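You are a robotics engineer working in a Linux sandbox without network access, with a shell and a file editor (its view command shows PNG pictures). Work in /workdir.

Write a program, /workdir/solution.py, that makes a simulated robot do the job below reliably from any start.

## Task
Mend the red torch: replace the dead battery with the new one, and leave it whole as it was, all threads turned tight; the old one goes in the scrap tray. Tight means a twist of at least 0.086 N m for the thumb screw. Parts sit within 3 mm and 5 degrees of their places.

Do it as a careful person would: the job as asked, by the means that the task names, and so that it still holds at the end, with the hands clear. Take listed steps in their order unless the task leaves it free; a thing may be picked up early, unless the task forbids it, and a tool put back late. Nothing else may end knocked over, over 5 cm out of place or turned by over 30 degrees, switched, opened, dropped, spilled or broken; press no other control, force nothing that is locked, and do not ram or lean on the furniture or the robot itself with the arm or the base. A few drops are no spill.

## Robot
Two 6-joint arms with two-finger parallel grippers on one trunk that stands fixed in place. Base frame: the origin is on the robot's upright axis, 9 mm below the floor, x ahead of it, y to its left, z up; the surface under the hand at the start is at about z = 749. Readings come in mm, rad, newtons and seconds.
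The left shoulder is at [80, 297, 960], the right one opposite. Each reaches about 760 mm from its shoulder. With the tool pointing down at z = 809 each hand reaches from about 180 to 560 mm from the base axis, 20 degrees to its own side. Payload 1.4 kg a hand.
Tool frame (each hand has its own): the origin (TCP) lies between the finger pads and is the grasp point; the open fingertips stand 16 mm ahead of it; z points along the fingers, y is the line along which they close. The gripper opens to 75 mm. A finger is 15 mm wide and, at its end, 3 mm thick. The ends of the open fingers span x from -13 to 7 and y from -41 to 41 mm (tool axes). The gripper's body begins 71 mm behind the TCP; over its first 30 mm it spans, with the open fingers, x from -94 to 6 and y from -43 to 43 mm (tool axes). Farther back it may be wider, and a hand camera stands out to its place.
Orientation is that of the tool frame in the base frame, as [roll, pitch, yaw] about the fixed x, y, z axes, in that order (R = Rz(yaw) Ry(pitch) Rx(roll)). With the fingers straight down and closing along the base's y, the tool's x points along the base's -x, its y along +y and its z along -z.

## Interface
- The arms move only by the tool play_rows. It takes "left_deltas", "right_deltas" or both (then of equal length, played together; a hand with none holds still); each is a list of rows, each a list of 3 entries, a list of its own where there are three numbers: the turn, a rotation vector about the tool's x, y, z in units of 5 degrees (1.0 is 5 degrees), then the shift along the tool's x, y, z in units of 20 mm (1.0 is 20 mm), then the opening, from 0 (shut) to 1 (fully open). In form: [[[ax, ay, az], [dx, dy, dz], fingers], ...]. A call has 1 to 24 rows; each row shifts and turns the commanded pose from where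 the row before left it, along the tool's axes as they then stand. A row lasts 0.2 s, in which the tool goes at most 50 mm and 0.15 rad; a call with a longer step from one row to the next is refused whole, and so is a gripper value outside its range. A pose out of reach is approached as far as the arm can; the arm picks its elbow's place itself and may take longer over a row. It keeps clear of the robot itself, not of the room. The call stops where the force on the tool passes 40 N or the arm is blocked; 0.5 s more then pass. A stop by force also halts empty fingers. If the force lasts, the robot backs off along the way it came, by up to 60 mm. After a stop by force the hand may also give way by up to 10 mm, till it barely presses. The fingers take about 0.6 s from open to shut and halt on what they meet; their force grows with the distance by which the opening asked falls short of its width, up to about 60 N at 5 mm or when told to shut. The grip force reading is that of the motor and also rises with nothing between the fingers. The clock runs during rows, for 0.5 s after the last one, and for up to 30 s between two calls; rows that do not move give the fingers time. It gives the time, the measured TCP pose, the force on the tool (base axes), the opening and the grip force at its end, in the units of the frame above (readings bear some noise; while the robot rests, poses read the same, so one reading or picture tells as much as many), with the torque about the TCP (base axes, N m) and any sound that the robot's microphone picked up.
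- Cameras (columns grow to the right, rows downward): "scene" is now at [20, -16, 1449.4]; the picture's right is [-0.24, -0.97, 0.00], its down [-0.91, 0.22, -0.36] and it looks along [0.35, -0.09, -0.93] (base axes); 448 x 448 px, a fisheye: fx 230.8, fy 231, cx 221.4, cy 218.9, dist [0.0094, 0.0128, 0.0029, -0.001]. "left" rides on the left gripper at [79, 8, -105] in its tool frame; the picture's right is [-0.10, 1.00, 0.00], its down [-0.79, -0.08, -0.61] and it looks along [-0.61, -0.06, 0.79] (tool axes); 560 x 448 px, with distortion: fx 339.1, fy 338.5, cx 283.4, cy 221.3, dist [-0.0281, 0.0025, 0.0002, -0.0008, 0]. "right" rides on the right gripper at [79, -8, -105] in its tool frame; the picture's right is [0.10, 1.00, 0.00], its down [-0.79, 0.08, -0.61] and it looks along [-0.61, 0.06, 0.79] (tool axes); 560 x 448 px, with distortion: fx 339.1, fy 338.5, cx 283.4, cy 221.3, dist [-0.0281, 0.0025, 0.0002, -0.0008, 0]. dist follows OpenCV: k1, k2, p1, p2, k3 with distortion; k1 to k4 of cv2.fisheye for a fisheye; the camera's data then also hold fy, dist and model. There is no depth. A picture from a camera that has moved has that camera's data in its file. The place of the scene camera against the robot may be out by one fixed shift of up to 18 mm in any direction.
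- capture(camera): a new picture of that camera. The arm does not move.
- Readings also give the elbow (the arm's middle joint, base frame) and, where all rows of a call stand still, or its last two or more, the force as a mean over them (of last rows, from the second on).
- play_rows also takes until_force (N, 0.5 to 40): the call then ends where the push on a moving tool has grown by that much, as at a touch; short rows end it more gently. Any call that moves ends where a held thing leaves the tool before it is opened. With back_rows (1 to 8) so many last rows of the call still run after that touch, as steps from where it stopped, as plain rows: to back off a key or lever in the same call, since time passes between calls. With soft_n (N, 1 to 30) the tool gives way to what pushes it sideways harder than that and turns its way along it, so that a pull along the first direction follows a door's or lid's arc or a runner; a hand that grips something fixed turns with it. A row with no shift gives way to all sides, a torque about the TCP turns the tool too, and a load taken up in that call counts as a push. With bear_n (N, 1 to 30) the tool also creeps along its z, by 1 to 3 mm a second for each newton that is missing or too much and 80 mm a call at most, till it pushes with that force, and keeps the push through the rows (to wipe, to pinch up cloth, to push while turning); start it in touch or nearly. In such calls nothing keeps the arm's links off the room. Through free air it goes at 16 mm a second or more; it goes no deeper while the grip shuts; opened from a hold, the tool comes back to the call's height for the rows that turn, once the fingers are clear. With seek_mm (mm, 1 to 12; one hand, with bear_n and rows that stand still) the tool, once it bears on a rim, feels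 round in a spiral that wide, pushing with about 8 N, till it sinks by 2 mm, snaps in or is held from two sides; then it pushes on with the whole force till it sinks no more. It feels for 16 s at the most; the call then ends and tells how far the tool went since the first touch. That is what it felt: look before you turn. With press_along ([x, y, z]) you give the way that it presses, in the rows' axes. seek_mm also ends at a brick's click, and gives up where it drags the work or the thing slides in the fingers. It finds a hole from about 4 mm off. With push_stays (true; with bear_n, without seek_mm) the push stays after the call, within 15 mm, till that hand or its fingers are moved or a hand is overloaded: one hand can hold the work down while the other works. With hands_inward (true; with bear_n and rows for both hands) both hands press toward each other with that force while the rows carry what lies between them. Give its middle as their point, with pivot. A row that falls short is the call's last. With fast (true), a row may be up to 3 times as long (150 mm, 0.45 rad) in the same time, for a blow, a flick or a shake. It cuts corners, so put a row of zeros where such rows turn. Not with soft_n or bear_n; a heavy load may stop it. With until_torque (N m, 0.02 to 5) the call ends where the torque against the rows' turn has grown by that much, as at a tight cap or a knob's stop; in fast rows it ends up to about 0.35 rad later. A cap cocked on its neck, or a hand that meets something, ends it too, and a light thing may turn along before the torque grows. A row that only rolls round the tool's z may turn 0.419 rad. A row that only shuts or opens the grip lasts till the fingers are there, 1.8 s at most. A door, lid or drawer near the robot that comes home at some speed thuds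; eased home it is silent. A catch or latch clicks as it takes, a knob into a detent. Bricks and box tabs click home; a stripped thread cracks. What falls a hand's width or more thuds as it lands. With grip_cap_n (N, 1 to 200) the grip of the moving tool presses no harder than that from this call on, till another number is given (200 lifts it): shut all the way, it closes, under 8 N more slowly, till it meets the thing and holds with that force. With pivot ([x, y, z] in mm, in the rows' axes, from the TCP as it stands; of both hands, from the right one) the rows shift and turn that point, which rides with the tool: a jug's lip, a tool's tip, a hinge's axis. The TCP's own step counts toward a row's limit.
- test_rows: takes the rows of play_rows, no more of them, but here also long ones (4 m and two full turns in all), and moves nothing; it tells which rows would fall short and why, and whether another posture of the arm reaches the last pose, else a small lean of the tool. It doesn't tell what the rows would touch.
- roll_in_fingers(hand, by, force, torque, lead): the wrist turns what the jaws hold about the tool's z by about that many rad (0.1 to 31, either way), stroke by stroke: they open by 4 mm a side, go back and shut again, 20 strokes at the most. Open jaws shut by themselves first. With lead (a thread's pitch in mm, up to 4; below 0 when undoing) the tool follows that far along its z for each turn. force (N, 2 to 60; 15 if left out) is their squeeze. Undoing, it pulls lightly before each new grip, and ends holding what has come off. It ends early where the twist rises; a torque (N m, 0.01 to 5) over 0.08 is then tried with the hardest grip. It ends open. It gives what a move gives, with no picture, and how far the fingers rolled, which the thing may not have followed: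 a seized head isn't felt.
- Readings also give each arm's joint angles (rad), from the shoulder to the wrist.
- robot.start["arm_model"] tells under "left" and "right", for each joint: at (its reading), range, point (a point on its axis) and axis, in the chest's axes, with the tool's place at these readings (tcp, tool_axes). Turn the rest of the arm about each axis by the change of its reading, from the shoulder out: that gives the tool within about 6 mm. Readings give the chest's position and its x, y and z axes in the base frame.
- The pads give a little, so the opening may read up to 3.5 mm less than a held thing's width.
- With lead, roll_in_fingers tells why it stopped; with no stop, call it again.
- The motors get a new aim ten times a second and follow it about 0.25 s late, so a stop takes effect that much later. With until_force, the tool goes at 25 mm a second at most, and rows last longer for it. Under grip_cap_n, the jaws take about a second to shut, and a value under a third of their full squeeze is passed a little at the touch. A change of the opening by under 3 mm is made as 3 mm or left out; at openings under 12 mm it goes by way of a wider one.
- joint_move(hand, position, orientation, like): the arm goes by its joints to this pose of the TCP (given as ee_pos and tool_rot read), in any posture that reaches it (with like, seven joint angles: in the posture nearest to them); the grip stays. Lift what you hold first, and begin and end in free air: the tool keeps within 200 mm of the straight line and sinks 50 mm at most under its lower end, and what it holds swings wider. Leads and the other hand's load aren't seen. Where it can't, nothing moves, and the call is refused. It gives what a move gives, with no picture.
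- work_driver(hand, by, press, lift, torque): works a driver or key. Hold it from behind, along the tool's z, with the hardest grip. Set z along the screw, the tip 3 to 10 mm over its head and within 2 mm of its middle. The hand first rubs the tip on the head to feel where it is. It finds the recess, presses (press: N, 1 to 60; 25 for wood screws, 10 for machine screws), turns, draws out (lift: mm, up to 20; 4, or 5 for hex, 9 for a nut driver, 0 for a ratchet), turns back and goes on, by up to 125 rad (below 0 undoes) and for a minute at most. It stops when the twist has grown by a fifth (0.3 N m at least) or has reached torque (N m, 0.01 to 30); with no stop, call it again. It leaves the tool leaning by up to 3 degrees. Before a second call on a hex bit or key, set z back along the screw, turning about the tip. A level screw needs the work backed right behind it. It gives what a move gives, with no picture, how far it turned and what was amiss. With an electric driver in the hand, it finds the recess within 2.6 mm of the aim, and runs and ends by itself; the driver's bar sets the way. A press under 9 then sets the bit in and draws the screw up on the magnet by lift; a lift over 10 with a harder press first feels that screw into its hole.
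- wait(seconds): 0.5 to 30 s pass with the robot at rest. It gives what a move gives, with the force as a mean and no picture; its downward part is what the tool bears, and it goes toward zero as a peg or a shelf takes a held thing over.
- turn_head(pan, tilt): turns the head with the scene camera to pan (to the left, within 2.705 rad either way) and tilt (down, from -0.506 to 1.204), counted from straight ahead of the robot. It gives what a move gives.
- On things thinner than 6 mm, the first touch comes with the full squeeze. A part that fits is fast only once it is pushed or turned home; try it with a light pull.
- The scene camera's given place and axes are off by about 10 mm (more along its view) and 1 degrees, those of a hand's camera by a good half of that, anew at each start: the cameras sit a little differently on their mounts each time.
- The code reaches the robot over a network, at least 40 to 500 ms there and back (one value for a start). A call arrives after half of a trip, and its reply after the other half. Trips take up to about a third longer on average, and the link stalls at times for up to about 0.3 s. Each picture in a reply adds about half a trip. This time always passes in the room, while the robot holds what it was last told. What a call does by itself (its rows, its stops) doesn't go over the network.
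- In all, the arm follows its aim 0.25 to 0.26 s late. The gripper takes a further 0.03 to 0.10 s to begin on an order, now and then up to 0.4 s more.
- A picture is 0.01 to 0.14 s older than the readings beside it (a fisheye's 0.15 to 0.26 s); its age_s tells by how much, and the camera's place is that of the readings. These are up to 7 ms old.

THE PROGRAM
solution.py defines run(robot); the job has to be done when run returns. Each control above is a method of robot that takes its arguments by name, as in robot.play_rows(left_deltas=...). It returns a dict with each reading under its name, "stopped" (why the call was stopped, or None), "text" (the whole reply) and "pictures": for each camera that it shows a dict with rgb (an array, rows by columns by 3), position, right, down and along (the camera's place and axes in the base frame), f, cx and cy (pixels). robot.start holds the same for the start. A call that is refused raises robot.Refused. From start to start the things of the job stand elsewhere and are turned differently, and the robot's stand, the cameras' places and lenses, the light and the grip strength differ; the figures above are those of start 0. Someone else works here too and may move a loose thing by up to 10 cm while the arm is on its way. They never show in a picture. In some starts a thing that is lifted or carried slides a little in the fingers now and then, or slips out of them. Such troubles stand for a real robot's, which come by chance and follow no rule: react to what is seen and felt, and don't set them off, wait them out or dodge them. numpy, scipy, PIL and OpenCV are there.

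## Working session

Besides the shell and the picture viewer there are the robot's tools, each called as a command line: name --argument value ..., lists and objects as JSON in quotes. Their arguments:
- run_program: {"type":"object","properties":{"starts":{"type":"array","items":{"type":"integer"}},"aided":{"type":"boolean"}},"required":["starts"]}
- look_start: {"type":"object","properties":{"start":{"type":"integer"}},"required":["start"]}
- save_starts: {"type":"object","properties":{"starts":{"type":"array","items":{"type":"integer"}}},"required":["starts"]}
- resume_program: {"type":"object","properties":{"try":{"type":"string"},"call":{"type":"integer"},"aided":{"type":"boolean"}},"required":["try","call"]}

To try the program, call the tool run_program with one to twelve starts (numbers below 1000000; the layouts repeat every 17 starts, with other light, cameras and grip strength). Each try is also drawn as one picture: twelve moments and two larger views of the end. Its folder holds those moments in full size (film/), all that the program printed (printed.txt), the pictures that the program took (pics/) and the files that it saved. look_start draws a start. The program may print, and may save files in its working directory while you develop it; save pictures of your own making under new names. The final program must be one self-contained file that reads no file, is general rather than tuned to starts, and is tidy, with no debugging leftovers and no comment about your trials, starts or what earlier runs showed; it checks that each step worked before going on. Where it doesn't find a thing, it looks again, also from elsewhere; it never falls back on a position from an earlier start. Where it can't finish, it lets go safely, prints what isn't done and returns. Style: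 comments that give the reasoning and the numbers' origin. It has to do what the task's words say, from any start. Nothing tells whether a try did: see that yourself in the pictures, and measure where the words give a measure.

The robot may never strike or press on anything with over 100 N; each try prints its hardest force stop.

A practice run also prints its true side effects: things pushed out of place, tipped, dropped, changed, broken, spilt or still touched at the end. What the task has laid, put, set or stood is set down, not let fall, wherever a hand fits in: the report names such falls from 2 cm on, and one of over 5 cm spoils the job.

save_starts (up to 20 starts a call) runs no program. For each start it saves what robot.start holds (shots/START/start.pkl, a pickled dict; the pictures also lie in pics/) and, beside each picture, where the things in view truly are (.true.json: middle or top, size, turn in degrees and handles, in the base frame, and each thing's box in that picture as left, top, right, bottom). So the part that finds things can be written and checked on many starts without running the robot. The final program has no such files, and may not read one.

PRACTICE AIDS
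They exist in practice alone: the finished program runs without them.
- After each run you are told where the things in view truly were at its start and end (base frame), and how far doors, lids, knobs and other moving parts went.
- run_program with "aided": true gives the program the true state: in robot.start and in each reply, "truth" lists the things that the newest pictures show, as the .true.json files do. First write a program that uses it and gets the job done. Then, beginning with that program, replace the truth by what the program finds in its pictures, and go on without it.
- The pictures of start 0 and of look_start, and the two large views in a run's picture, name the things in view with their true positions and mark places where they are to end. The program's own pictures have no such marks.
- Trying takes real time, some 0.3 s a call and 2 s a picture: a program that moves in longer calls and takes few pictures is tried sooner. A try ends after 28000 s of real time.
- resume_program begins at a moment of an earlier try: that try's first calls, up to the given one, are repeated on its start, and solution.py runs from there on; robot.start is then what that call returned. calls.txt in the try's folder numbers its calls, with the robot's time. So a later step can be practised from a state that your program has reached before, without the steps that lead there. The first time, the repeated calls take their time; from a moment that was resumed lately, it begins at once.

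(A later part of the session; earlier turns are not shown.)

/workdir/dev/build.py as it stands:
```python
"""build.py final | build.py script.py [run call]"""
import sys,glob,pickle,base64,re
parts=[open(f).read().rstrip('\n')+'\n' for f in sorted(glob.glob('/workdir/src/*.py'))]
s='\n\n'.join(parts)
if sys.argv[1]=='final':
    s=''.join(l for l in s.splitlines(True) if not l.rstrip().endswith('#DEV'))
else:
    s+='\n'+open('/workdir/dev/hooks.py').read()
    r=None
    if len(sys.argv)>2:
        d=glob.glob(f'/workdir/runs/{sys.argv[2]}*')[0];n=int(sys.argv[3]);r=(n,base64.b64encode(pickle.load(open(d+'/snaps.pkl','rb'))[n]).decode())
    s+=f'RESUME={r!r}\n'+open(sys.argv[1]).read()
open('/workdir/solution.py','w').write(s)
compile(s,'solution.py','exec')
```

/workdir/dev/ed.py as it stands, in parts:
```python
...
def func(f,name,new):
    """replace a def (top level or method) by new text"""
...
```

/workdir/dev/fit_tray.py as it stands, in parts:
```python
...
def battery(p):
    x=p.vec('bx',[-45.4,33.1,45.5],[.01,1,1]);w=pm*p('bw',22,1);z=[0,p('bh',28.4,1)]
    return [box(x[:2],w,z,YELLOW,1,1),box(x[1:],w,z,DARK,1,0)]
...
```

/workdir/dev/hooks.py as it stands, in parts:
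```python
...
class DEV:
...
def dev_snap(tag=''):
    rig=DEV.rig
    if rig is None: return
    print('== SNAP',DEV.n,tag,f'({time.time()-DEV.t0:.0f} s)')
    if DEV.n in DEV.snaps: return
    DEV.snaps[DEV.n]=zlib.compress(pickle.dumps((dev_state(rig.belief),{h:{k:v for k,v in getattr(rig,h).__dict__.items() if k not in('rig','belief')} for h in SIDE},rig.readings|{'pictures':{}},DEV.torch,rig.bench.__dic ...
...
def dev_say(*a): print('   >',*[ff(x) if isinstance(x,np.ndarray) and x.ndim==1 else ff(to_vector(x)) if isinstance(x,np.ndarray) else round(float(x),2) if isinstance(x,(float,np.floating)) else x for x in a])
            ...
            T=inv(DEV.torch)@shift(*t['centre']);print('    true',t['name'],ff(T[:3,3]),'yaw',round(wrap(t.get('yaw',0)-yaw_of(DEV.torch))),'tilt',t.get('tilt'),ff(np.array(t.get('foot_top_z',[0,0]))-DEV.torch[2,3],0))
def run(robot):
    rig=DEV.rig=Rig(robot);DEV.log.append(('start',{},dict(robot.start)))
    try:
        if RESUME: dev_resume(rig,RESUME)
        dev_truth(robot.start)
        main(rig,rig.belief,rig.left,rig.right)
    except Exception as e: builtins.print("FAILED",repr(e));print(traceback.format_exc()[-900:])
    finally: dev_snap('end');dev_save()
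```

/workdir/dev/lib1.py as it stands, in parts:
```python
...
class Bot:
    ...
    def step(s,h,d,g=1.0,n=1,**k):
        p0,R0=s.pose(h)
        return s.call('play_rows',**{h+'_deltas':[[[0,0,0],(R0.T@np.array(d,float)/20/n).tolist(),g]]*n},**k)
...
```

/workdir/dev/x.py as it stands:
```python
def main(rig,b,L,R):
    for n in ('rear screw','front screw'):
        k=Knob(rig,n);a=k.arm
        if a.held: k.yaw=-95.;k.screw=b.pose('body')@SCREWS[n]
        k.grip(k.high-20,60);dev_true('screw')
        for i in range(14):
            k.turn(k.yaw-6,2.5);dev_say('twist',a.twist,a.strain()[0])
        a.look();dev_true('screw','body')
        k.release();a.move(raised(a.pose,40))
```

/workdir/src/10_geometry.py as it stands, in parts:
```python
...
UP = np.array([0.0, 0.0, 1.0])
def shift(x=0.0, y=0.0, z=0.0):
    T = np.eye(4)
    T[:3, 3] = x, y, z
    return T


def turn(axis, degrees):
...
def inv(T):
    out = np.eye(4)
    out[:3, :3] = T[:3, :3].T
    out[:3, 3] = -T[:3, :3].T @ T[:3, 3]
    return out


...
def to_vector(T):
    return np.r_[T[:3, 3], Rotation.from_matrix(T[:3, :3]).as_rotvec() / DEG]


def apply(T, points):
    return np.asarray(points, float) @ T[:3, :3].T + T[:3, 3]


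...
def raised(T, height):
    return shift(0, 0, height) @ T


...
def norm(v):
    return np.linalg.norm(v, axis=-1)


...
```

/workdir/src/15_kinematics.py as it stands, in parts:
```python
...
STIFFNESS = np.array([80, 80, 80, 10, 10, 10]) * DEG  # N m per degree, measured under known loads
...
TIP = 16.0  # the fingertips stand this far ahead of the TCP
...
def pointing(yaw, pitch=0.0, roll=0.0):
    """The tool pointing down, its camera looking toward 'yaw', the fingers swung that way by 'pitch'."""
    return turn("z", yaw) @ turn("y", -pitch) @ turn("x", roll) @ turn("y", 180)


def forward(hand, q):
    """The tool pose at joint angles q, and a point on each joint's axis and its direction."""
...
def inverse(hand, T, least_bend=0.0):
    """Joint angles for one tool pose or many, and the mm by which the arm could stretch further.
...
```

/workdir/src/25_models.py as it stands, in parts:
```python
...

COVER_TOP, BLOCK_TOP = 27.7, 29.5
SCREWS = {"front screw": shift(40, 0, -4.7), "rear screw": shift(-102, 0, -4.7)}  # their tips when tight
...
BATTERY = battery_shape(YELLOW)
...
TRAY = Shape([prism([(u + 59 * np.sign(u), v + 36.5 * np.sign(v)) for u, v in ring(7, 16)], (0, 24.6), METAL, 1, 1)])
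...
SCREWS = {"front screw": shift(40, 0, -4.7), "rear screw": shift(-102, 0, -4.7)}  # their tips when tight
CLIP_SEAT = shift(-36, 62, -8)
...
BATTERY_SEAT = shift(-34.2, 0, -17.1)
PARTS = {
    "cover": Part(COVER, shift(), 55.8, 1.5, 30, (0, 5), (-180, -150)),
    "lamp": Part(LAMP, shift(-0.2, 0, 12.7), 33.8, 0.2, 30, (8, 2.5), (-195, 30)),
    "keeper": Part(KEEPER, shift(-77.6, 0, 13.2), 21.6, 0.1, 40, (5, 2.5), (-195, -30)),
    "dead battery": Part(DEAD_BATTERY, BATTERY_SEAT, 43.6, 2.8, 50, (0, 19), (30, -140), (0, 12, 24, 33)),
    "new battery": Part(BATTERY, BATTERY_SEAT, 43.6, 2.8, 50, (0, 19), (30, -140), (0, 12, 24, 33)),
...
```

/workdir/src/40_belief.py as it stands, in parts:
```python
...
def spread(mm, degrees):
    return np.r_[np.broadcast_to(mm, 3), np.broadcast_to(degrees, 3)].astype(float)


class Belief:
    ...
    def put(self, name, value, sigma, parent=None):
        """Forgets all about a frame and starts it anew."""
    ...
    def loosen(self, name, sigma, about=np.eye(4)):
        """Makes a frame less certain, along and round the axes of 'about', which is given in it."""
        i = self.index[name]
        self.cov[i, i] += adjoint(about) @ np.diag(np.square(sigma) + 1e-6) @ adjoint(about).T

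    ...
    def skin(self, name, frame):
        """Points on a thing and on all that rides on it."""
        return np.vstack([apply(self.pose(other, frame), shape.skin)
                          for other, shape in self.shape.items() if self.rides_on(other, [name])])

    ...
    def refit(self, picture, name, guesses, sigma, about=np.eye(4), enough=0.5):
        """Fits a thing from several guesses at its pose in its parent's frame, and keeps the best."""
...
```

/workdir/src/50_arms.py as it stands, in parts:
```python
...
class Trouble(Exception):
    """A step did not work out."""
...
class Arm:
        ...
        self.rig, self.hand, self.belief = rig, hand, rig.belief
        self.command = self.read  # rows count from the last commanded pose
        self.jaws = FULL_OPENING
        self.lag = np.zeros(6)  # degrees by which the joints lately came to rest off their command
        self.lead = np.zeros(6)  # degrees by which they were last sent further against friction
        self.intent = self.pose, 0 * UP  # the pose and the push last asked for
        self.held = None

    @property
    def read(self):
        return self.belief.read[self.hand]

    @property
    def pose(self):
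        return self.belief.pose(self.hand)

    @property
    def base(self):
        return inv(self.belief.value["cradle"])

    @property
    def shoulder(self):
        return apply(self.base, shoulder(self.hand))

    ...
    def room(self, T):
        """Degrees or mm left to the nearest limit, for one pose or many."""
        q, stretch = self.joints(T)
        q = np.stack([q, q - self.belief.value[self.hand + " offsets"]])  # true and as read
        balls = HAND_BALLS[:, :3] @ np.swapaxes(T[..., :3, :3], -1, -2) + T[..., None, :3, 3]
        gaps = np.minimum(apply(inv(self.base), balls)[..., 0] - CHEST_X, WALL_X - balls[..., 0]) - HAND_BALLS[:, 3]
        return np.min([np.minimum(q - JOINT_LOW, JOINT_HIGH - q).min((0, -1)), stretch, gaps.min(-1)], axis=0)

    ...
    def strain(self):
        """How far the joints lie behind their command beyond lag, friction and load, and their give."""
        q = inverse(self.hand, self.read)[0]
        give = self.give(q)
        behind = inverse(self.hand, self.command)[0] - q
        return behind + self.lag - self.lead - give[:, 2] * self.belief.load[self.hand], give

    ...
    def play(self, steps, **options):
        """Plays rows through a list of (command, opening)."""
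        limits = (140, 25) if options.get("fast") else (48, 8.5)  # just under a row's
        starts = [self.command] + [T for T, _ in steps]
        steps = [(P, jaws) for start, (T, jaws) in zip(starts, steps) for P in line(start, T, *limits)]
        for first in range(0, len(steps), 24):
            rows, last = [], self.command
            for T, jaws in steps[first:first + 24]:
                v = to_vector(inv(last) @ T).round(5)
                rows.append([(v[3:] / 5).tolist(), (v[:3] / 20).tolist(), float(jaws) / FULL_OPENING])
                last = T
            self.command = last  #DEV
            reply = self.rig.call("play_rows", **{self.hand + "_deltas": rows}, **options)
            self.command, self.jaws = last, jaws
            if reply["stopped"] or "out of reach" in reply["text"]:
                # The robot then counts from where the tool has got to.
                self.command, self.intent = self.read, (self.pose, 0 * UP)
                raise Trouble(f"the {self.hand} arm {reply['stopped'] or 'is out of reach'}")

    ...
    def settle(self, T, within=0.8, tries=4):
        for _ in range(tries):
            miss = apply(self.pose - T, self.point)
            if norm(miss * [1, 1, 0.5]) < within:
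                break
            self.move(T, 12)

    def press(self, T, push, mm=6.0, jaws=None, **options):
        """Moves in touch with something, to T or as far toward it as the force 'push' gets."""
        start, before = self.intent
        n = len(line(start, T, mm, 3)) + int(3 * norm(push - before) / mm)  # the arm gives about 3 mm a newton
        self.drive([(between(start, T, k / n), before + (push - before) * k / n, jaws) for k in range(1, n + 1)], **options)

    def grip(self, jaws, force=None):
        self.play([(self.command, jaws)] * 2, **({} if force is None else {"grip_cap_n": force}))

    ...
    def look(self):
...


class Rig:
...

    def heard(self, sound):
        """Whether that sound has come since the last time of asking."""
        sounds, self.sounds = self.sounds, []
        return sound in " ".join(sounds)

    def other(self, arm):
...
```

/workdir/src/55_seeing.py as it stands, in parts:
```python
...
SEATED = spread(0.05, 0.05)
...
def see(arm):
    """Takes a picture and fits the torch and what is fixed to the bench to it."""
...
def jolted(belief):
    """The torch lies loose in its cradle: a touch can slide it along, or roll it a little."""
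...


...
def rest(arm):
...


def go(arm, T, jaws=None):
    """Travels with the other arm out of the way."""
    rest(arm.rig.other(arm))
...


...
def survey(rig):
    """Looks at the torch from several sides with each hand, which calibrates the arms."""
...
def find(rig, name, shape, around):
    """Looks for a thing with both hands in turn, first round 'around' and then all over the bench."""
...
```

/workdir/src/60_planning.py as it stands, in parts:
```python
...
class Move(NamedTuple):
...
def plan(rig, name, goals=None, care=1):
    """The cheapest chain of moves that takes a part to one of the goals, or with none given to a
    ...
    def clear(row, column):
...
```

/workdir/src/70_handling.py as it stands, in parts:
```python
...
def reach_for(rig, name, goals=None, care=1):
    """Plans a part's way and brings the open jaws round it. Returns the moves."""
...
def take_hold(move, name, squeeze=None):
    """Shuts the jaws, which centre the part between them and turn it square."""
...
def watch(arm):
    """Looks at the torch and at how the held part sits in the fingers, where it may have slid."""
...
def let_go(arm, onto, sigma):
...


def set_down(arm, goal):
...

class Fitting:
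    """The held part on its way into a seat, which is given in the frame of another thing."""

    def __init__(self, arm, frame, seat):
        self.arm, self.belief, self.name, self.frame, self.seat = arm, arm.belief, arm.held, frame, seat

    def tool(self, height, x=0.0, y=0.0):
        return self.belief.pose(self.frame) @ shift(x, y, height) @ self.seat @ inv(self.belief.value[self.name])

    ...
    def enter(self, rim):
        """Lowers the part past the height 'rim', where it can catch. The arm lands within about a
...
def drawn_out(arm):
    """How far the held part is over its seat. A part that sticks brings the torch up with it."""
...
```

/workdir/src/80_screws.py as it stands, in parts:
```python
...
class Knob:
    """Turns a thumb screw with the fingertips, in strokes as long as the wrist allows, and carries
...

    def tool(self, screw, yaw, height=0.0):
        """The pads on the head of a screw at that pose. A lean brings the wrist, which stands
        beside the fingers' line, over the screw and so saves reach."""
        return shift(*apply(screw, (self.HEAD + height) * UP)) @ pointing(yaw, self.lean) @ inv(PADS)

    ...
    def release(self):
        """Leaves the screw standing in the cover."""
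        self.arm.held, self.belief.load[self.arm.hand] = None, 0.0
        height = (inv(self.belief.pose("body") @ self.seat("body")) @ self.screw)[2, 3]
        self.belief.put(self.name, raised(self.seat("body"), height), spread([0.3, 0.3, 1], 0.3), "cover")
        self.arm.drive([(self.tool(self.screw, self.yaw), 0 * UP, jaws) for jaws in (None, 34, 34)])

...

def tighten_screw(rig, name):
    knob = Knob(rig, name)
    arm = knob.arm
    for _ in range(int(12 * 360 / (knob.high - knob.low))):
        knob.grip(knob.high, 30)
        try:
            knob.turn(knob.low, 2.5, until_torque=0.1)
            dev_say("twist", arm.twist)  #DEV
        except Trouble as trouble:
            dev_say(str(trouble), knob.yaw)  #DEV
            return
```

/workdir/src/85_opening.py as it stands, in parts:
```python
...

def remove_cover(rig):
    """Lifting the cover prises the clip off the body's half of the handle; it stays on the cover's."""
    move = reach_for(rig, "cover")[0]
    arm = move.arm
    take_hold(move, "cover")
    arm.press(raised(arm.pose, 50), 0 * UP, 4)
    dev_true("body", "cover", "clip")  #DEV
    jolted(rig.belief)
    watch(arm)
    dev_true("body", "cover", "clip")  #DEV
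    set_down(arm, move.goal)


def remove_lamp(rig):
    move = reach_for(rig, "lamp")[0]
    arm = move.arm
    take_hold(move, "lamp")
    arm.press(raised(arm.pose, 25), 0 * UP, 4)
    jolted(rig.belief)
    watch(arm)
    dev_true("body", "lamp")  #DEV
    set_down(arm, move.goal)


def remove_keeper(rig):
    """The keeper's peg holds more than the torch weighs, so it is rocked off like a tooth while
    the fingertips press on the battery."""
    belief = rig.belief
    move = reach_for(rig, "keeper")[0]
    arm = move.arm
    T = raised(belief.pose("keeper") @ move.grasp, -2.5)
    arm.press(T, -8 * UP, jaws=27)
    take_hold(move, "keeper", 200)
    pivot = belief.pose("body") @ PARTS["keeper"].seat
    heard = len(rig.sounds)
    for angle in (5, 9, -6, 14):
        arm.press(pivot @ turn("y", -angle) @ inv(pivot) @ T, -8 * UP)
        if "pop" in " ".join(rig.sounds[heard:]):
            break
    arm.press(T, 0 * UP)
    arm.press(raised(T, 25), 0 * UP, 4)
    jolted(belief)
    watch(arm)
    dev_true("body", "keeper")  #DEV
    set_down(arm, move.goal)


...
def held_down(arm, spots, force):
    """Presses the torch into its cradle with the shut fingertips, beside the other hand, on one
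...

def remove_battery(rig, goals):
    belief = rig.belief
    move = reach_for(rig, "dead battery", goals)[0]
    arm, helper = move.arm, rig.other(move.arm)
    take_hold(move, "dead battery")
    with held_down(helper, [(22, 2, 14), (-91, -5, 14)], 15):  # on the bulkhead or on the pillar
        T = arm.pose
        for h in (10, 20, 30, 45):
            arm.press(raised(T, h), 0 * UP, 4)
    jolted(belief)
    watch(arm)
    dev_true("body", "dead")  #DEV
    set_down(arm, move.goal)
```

View /workdir/dev/m.png

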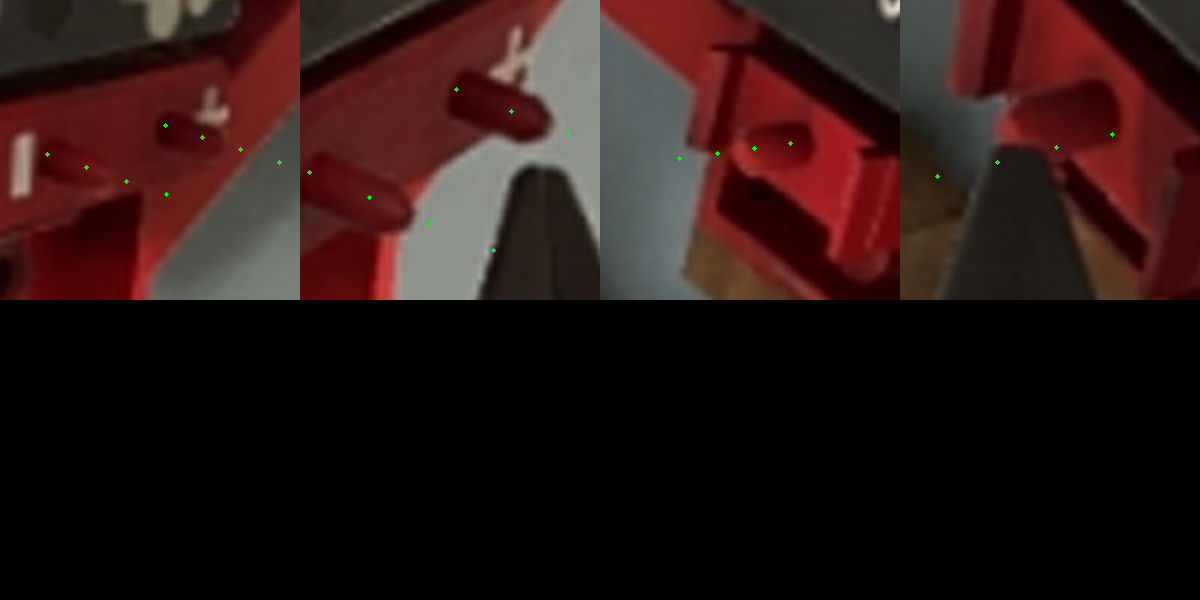

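```bash
cd /workdir; grep -h heard runs/049_start*/trace.txt | sed -E 's/ tip.*push/ push/' | cut -c1-110; cat src/30_pictures.py | sed -n '1,75p'; grep -n "^def \|^class \|    def " src/30_pictures.py
```

```text
175 t307 L12  push[-0.1 -0.2 0.2] Mz0.02 o55.6 g29 {'heard': 'pop'}
213 t354 L2  push[0.2 -0.2 -7.4] Mz0.06 o21.0 g60 {'heard': 'pop'}
208 t356 L13  push[0.0 0.0 -0.1] Mz0.06 o55.6 g31 {'heard': 'pop'}
248 t420 L6  push[-0.2 0.1 -7.6] Mz0.0 o21.1 g53 {'heard': 'pop'}
174 t273 L12  push[0.2 0.2 -0.2] Mz0.01 o55.4 g29 {'heard': 'pop'}
215 t316 L5  push[-0.1 0.2 -8.0] Mz0.06 o21.1 g50 {'heard': 'pop'}
# ---------------------------------------------------------------------------------------------
# Pictures and their edges
# ---------------------------------------------------------------------------------------------

class Picture:
    """A hand camera's picture with its lens, and for each pixel how well it fits each model colour."""

    def __init__(self, data, hand):
        self.camera = hand + " camera"
        self.focal = np.array([data["f"], data.get("fy", data["f"])])
        self.centre = np.array([data["cx"], data["cy"]])
        self.dist = np.asarray(data.get("dist", np.zeros(5)), float)
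        rgb = np.asarray(data["rgb"], np.float32)
        self.size = np.array(rgb.shape[1::-1])
        # The neutral grey gripper always fills the middle of the bottom rows.
        grey = np.median(rgb[-10:, 200:360].reshape(-1, 3), axis=0) + 4
        self.rgb = cv2.GaussianBlur(np.float32(rgb * np.clip(grey.mean() / grey, 0.75, 1.35)), (0, 0), 0.6)
        self.fits = self.colour_fits(self.rgb)

    @staticmethod
    def colour_fits(rgb):
        """Chroma is judged apart from brightness, since the arms shade the work. Typical
        (redness, yellowness): red case (0.55, 0), wood (0.14, 0.14), battery (0.07, 0.35)."""
        r, g, b = np.moveaxis(rgb, -1, 0)
        total = r + g + b + 30
        redness, yellowness = (r - g) / total, (g - b) / total
        neutral = ramp(redness, 0.3, 0.12) * ramp(yellowness, 0.15, 0.07)
        fits = np.ones((UNSURE + 1,) + r.shape, np.float32)
        fits[RED] = ramp(redness - np.maximum(yellowness, 0), 0.1, 0.28)
        fits[DARK] = neutral * ramp(total, 480, 300)
        fits[PALE] = ramp(redness, 0.25, 0.1) * ramp(yellowness, 0.25, 0.12) * ramp(total, 170, 320)
        fits[METAL] = ramp(redness, 0.4, 0.15) * ramp(yellowness, 0.14, 0.07)
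        fits[YELLOW] = ramp(yellowness - 0.5 * np.abs(redness), 0.11, 0.19)
        fits[WOOD] = (ramp(yellowness, 0.04, 0.09) * ramp(redness, 0.03, 0.08)
                      * (1 - fits[RED]) * (1 - fits[YELLOW]))
        return fits

    def project(self, X):
        xy = X[..., :2] / np.maximum(X[..., 2:], 1e-3)
        r2 = np.minimum((xy ** 2).sum(-1, keepdims=True), 3)  # the polynomial only holds inside the picture
        k, tangential = self.dist, self.dist[[3, 2]]
        radial = np.polyval([k[4], k[1], k[0], 1], r2) + 2 * (np.clip(xy, -2, 2) @ tangential)[..., None]
        return (xy * radial + r2 * tangential) * self.focal + self.centre

    def rays(self, pixels):
        xy = ((np.asarray(pixels, float) - self.centre) / self.focal).reshape(-1, 1, 2)
        xy = cv2.undistortPoints(xy, np.eye(3), self.dist)[:, 0] if len(xy) else np.zeros((0, 2))
        return unit(np.c_[xy, np.ones(len(xy))])

    def shows(self, pixels, margin=4):
        return ((pixels > margin) & (pixels < self.size - 1 - margin)).all(-1)

    def sample(self, pixels):
        return cv2.remap(self.rgb, pixels.astype(np.float32), None, cv2.INTER_LINEAR,
                         borderMode=cv2.BORDER_REPLICATE)


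def edge_fit(inner, outer, rgb_in, rgb_out, fit_in, fit_out, inner_outside):
    """How well two colours on either side of an edge agree with the model's, from 0 to 1."""
    light_in, light_out = rgb_in.max(-1) + 8, rgb_out.max(-1) + 8
    contrast = ramp(norm(rgb_in - rgb_out) / (light_in + light_out), 0.02, 0.22)
    darker = np.isin(inner, (DARK, SHADE)).astype(int) - np.isin(outer, (DARK, SHADE))
    polarity = np.where(darker == 0, 1, ramp(darker * np.log(light_out / light_in), -0.1, 0.15))
    # Against an unknown background a strong colour must at least end at the edge.
    ends = np.where((outer == ANY) & np.isin(inner, (RED, YELLOW, WOOD)), 1 - 0.9 * inner_outside, 1)
    return contrast * polarity * ends * (0.05 + 0.95 * fit_in) * (0.15 + 0.85 * fit_out)


class Edges:
    """Points along the edges of one shape that a picture should show, and the picture's edges
    near each of them. 'scene' holds all that may hide them, the shape itself included."""

    SIDE = 2.5  # px from an edge to where its blur has died out

    def __init__(self, picture, shape, T, scene, spacing=4.0):
5:class Picture:
8:    def __init__(self, data, hand):
21:    def colour_fits(rgb):
38:    def project(self, X):
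45:    def rays(self, pixels):
50:    def shows(self, pixels, margin=4):
53:    def sample(self, pixels):
58:def edge_fit(inner, outer, rgb_in, rgb_out, fit_in, fit_out, inner_outside):
69:class Edges:
75:    def __init__(self, picture, shape, T, scene, spacing=4.0):
115:    def __len__(self):
118:    def match(self, poses):
132:    def search(self, reach):
156:    def residuals(self, T, width):
168:    def agreement(self, T):
174:class Match:
180:    def __init__(self, picture, shapes, expected, root, others, z=None):
198:    def poses(self):
201:    def edges(self, spacing):
205:    def coarse_search(self, found):
225:    def refine(self, width):
236:    def filling(self):
247:def edge_field(rgb):
255:def likely_places(picture, view, shape, region, others, count):
278:    def turned(mask, yaw):
281:    def compared(image, kernel):
```

```bash
cd /workdir; cat > /tmp/e.py <<'E'
from dev.ed import *
func('50','twist','''
    @property
    def twist(self):
        """The torque in N m that the fingertips exert about the upright, clockwise from above."""
        T, points, axes = forward(self.hand, inverse(self.hand, self.read)[0])
        levers = np.c_[np.cross(axes, apply(T, TIP * UP) - points) / 1000, axes]
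        return -np.linalg.lstsq(levers / STIFFNESS[:, None], self.strain()[0], rcond=0.002)[0][5]
''')
sub('50','''            self.command = last  #DEV
''','''            self.command = last  #DEV
''')
sub('70','''class Fitting:''','''def fetch(rig, name, goals=None, care=1, unseat=take_hold):
    """Takes a part up, by way of other places if need be, so that it can go to one of the goals.
    Returns that last move. 'unseat' takes it out of the torch."""
    for _ in range(6):
        move, *more = reach_for(rig, name, goals, care)
        (unseat if rig.belief.parent[name] == "body" else take_hold)(move, name)
        if not more:
            return move
        set_down(move.arm, move.goal)
    raise Trouble(f"the {name} doesn't get to where it has to go")


class Fitting:''')
func('80','tighten_screw','''
def tighten_screw(rig, name):
    knob = Knob(rig, name)
    arm = knob.arm
    for _ in np.arange(0, 14, (knob.high - knob.low) / 360):
        knob.grip(knob.high, 30)
        try:
            knob.turn(knob.low, 2.5, until_torque=0.1)
            stopped = False
        except Trouble as trouble:
            if "torque" not in str(trouble):
                raise
            stopped = True
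        dev_say("twist", arm.twist, knob.height)  #DEV
        if stopped or arm.twist > 0.07:
            knob.grip(knob.high, 48)
            twists = []
            for _ in range(5):
                knob.turn(knob.yaw - 7, 2.5)
                twists.append(arm.twist)
            dev_say("proof", np.array(twists), knob.height)  #DEV
            if np.median(twists[-3:]) > 0.14:
                break
    else:
        raise Trouble(f"the {name} doesn't get tight")
    knob.release()
    arm.move(raised(arm.pose, 30))
    knob.look()
    if knob.height > 2:
        raise Trouble(f"the {name} binds before it is down")
''')
sub('80','''    def tool(self, screw, yaw''','''    @property
    def height(self):
        return (self.screw - self.belief.pose("body") @ SCREWS[self.name])[2, 3]

    def tool(self, screw, yaw''')
sub('80','''        height = (inv(self.belief.pose("body") @ self.seat("body")) @ self.screw)[2, 3]
        self.belief.put(self.name, raised(self.seat("body"), height),''','''        self.belief.put(self.name, raised(self.seat("body"), self.height),''')
func('85','remove_cover','''
def draw(arm, height):
    """Draws the held part off its seat. If the torch comes along, it is set down again."""
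    name, T = arm.held, arm.intent[0]
    arm.press(raised(T, height), 0 * UP, 4)
    if drawn_out(arm) < 8:
        arm.press(T, 0 * UP, 4)
        let_go(arm, "body", SEATED)
        arm.belief.put(name, PARTS[name].seat, SEATED, "body")
        raise Trouble(f"the {name} sticks")
    watch(arm)


def unseat_cover(move, name):
    """Lifting the cover prises the clip off the body's half of the handle; it stays on the cover's."""
    take_hold(move, name)
    move.arm.belief.loosen("clip", spread(1.5, 1.5))
    draw(move.arm, 45)
''')
func('85','remove_lamp','''
def unseat_lamp(move, name):
    take_hold(move, name)
    draw(move.arm, 25)
''')
func('85','remove_keeper','''
def unseat_keeper(move, name):
    """The keeper's peg holds more than the torch weighs, so it is rocked off like a tooth while
    the fingertips press on the battery."""
    arm, belief = move.arm, move.arm.belief
    T = raised(belief.pose(name) @ move.grasp, -2.5)
    arm.press(T, -8 * UP, jaws=27)
    take_hold(move, name, 60)
    pivot = belief.pose("body") @ PARTS[name].seat
    arm.rig.sounds.clear()
    for angle in (5, 9, -6, 14, -9):
        arm.press(pivot @ turn("y", -angle) @ inv(pivot) @ T, -8 * UP)
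        if arm.rig.heard("pop"):
            break
    arm.press(T, 0 * UP)
    draw(arm, 25)
''')
func('85','remove_battery','''
def unseat_battery(move, name):
    """The battery sits tighter than the torch weighs, so the other hand holds the torch down."""
    arm = move.arm
    take_hold(move, name)
    with held_down(arm.rig.other(arm), [(22, 2, 14), (-91, -5, 14)], 15):  # on the bulkhead or the pillar
        T = arm.pose
        for height in (10, 20, 30, 45, 60, 75, 90):
            arm.press(raised(T, height), 0 * UP, 4)
            if arm.pose[2, 3] > T[2, 3] + 34:
                break
    if drawn_out(arm) < 25:
        raise Trouble(f"the {name} sticks")
    watch(arm)


def put_aside(rig, name, unseat):
    if rig.belief.parent[name] == "body":
        move = fetch(rig, name, unseat=unseat)
        set_down(move.arm, move.goal)


def tray_places(belief):
    return [belief.pose("tray") @ shift(0, 0, 4) @ turn("z", yaw) for yaw in (0, 180)]


def scrap(rig, name):
    belief = rig.belief
    for _ in range(3):
        if (np.abs(belief.skin(name, "tray")).max(0) < (66, 44, 50)).all():
            return
        move = fetch(rig, name, tray_places(belief), unseat=unseat_battery)
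        set_down(move.arm, move.goal)
    raise Trouble(f"the {name} doesn't stay in the tray")
''')
func('50','heard','''
    def heard(self, sound):
        return any(sound in sounds for sounds in self.sounds)
''')
E
PYTHONPATH=. python3 /tmp/e.py
cat > src/87_closing.py <<'E'
# ---------------------------------------------------------------------------------------------
# Putting the torch together
# ---------------------------------------------------------------------------------------------

def sits(arm, name, seat, within=2.0):
    """Looks whether a part is on its seat, and well inside the 3 mm and 5 degrees that are allowed."""
    belief = arm.belief
    jolted(belief)
    belief.loosen(name, spread(1, 1))
    found = belief.refit(see(arm), name, [belief.value[name], seat], spread(1.2, 1.2))
    miss = to_vector(inv(seat) @ belief.pose(name, "body"))
    dev_say("off seat", name, found, miss)  #DEV
    return found and norm(miss[:3]) < within and norm(miss[3:]) < 1.8 * within


def bring_in(rig, name, rim, ahead=0.0):
    """Fetches a part and starts it into its seat."""
    seat = shift(ahead) @ PARTS[name].seat
    fitting = Fitting(fetch(rig, name, [rig.belief.pose("body") @ seat], 8).arm, "body", seat)
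    fitting.enter(rim)
    return fitting


def lay_in(rig, name, rim, within=2.0):
    fitting = bring_in(rig, name, rim)
    arm = fitting.arm
    arm.press(fitting.tool(0), 0 * UP, 3)
    arm.press(fitting.tool(0), -3 * UP, 4)
    let_go(arm, "body", SEATED)
    if not sits(arm, name, fitting.seat, within):
        raise Trouble(f"the {name} isn't on its seat")
    return arm


def over(arm, point):
    """The most upright pose that puts the fingertips on a point of the torch."""
    tip = shift(*apply(arm.belief.pose("body"), point))
    return max((tip @ pointing(yaw, lean) @ shift(0, 0, -TIP) for lean in range(0, 45, 4) for yaw in (0, -20, 20)),
               key=lambda T: min(arm.room(T), 15))


def press_home(arm, T):
    """Pushes down with the fingertips at T, harder each time, till a catch snaps in."""
    see(arm)
    arm.settle(raised(T, 12), 1)
    arm.rig.sounds.clear()
    for force in (6, 10, 14, 18, 23, 28):
        arm.press(T, -force * UP, 4)
        if arm.rig.heard("snap"):
            break
    arm.press(raised(T, 10), 0 * UP, 12)
    arm.move(raised(T, 40), jaws=50)
    return arm.rig.heard("snap")


def fit_battery(rig, name):
    """Goes in black end first, as the dead one lay: down the middle of the bay, then along its
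    rear wall, past the contacts."""
    fitting = bring_in(rig, name, 31, 0.85)
    arm = fitting.arm
    for height in (15, 5, 0):
        arm.press(fitting.tool(height, -2), 0 * UP, 4)
    for force in (5, 10, 15, 21, 28):
        arm.press(fitting.tool(0), -force * UP)
        dev_say("battery", force, fitting.height)  #DEV
        if force >= 15 and fitting.height < 1.2:
            break
    let_go(arm, "body", SEATED)
    if not sits(arm, name, BATTERY_SEAT):
        raise Trouble(f"the {name} isn't down in its bay")


def fit_keeper(rig, name):
    rig.sounds.clear()
    arm = lay_in(rig, name, PEG, 4)
    snapped = rig.heard("snap")
    if not snapped:
        T = over(arm, (-87, 0, 22.4))
        arm.move(raised(T, 22), jaws=13)  # a fingertip on either side of the peg
        snapped = press_home(arm, T)
    if not (sits(arm, name, PARTS[name].seat) and snapped):
        raise Trouble(f"the {name} doesn't snap on")


def fit_clip(rig):
    """A push on the clip would tip the torch, so the other hand holds the cover down."""
    arm = rig.left
    T = over(arm, (-36, 62, 13))
    go(arm, raised(T, 30), 6)
    with held_down(rig.right, [(x, -8, COVER_TOP + 1) for x in (-40, -70, 0, 30, -100)], 12):
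        snapped = press_home(arm, T)
    dev_say("clip", snapped, sits(arm, "clip", CLIP_SEAT))  #DEV
    if not snapped:
        raise Trouble("the clip doesn't snap on")
E
cat > src/90_job.py <<'E'
# ---------------------------------------------------------------------------------------------
# The job
# ---------------------------------------------------------------------------------------------

def prepare(rig):
    belief = rig.belief
    survey(rig)
    find(rig, "tray", TRAY, shift(190, -60, 0))
    find(rig, "new battery", BATTERY, shift(170, 60, 0))
    moves = (plan(rig, "dead battery", tray_places(belief))
             + plan(rig, "new battery", [belief.pose("body") @ BATTERY_SEAT], 8))
    rig.bench.kept = [apply(move.goal, BATTERY.skin) for move in moves]


STEPS = [
    ("find the torch, the tray and the new battery", prepare),
    *((f"take the {name} out", remove_screw, name) for name in SCREWS),
    ("lift the cover off", put_aside, "cover", unseat_cover),
    ("take the side lamp out", put_aside, "lamp", unseat_lamp),
    ("take the battery's keeper off", put_aside, "keeper", unseat_keeper),
    ("put the dead battery in the scrap tray", scrap, "dead battery"),
    ("fit the new battery", fit_battery, "new battery"),
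    ("snap the keeper on", fit_keeper, "keeper"),
    ("put the side lamp back", lay_in, "lamp", PEG),
    ("put the cover back", lay_in, "cover", 13),
    ("snap the handle's clip on", fit_clip),
    *((f"put the {name} back", fit_screw, name) for name in SCREWS),
    *((f"tighten the {name}", tighten_screw, name) for name in SCREWS),
]


def work(rig, steps):
    for k, (what, step, *arguments) in enumerate(steps):
        step(rig, *arguments)
        dev_step(what)  #DEV
    for arm in rig.arms:
        rest(arm)
E
python3 - <<'E'
from dev.ed import *
sub('25','COVER_TOP, BLOCK_TOP = 27.7, 29.5','COVER_TOP, BLOCK_TOP, PEG = 27.7, 29.5, 8.5')
sub('dev/hooks.py','def run(robot):','''def dev_step(what):
    dev_snap(str([s[0] for s in STEPS].index(what)+1)+' '+' '.join(what.split()[2:]))
def run(robot):''')
E
echo "def main(rig,b,L,R): work(rig,STEPS);dev_true('')" > dev/x.py; python3 dev/build.py dev/x.py
```

```text
(no output)
```

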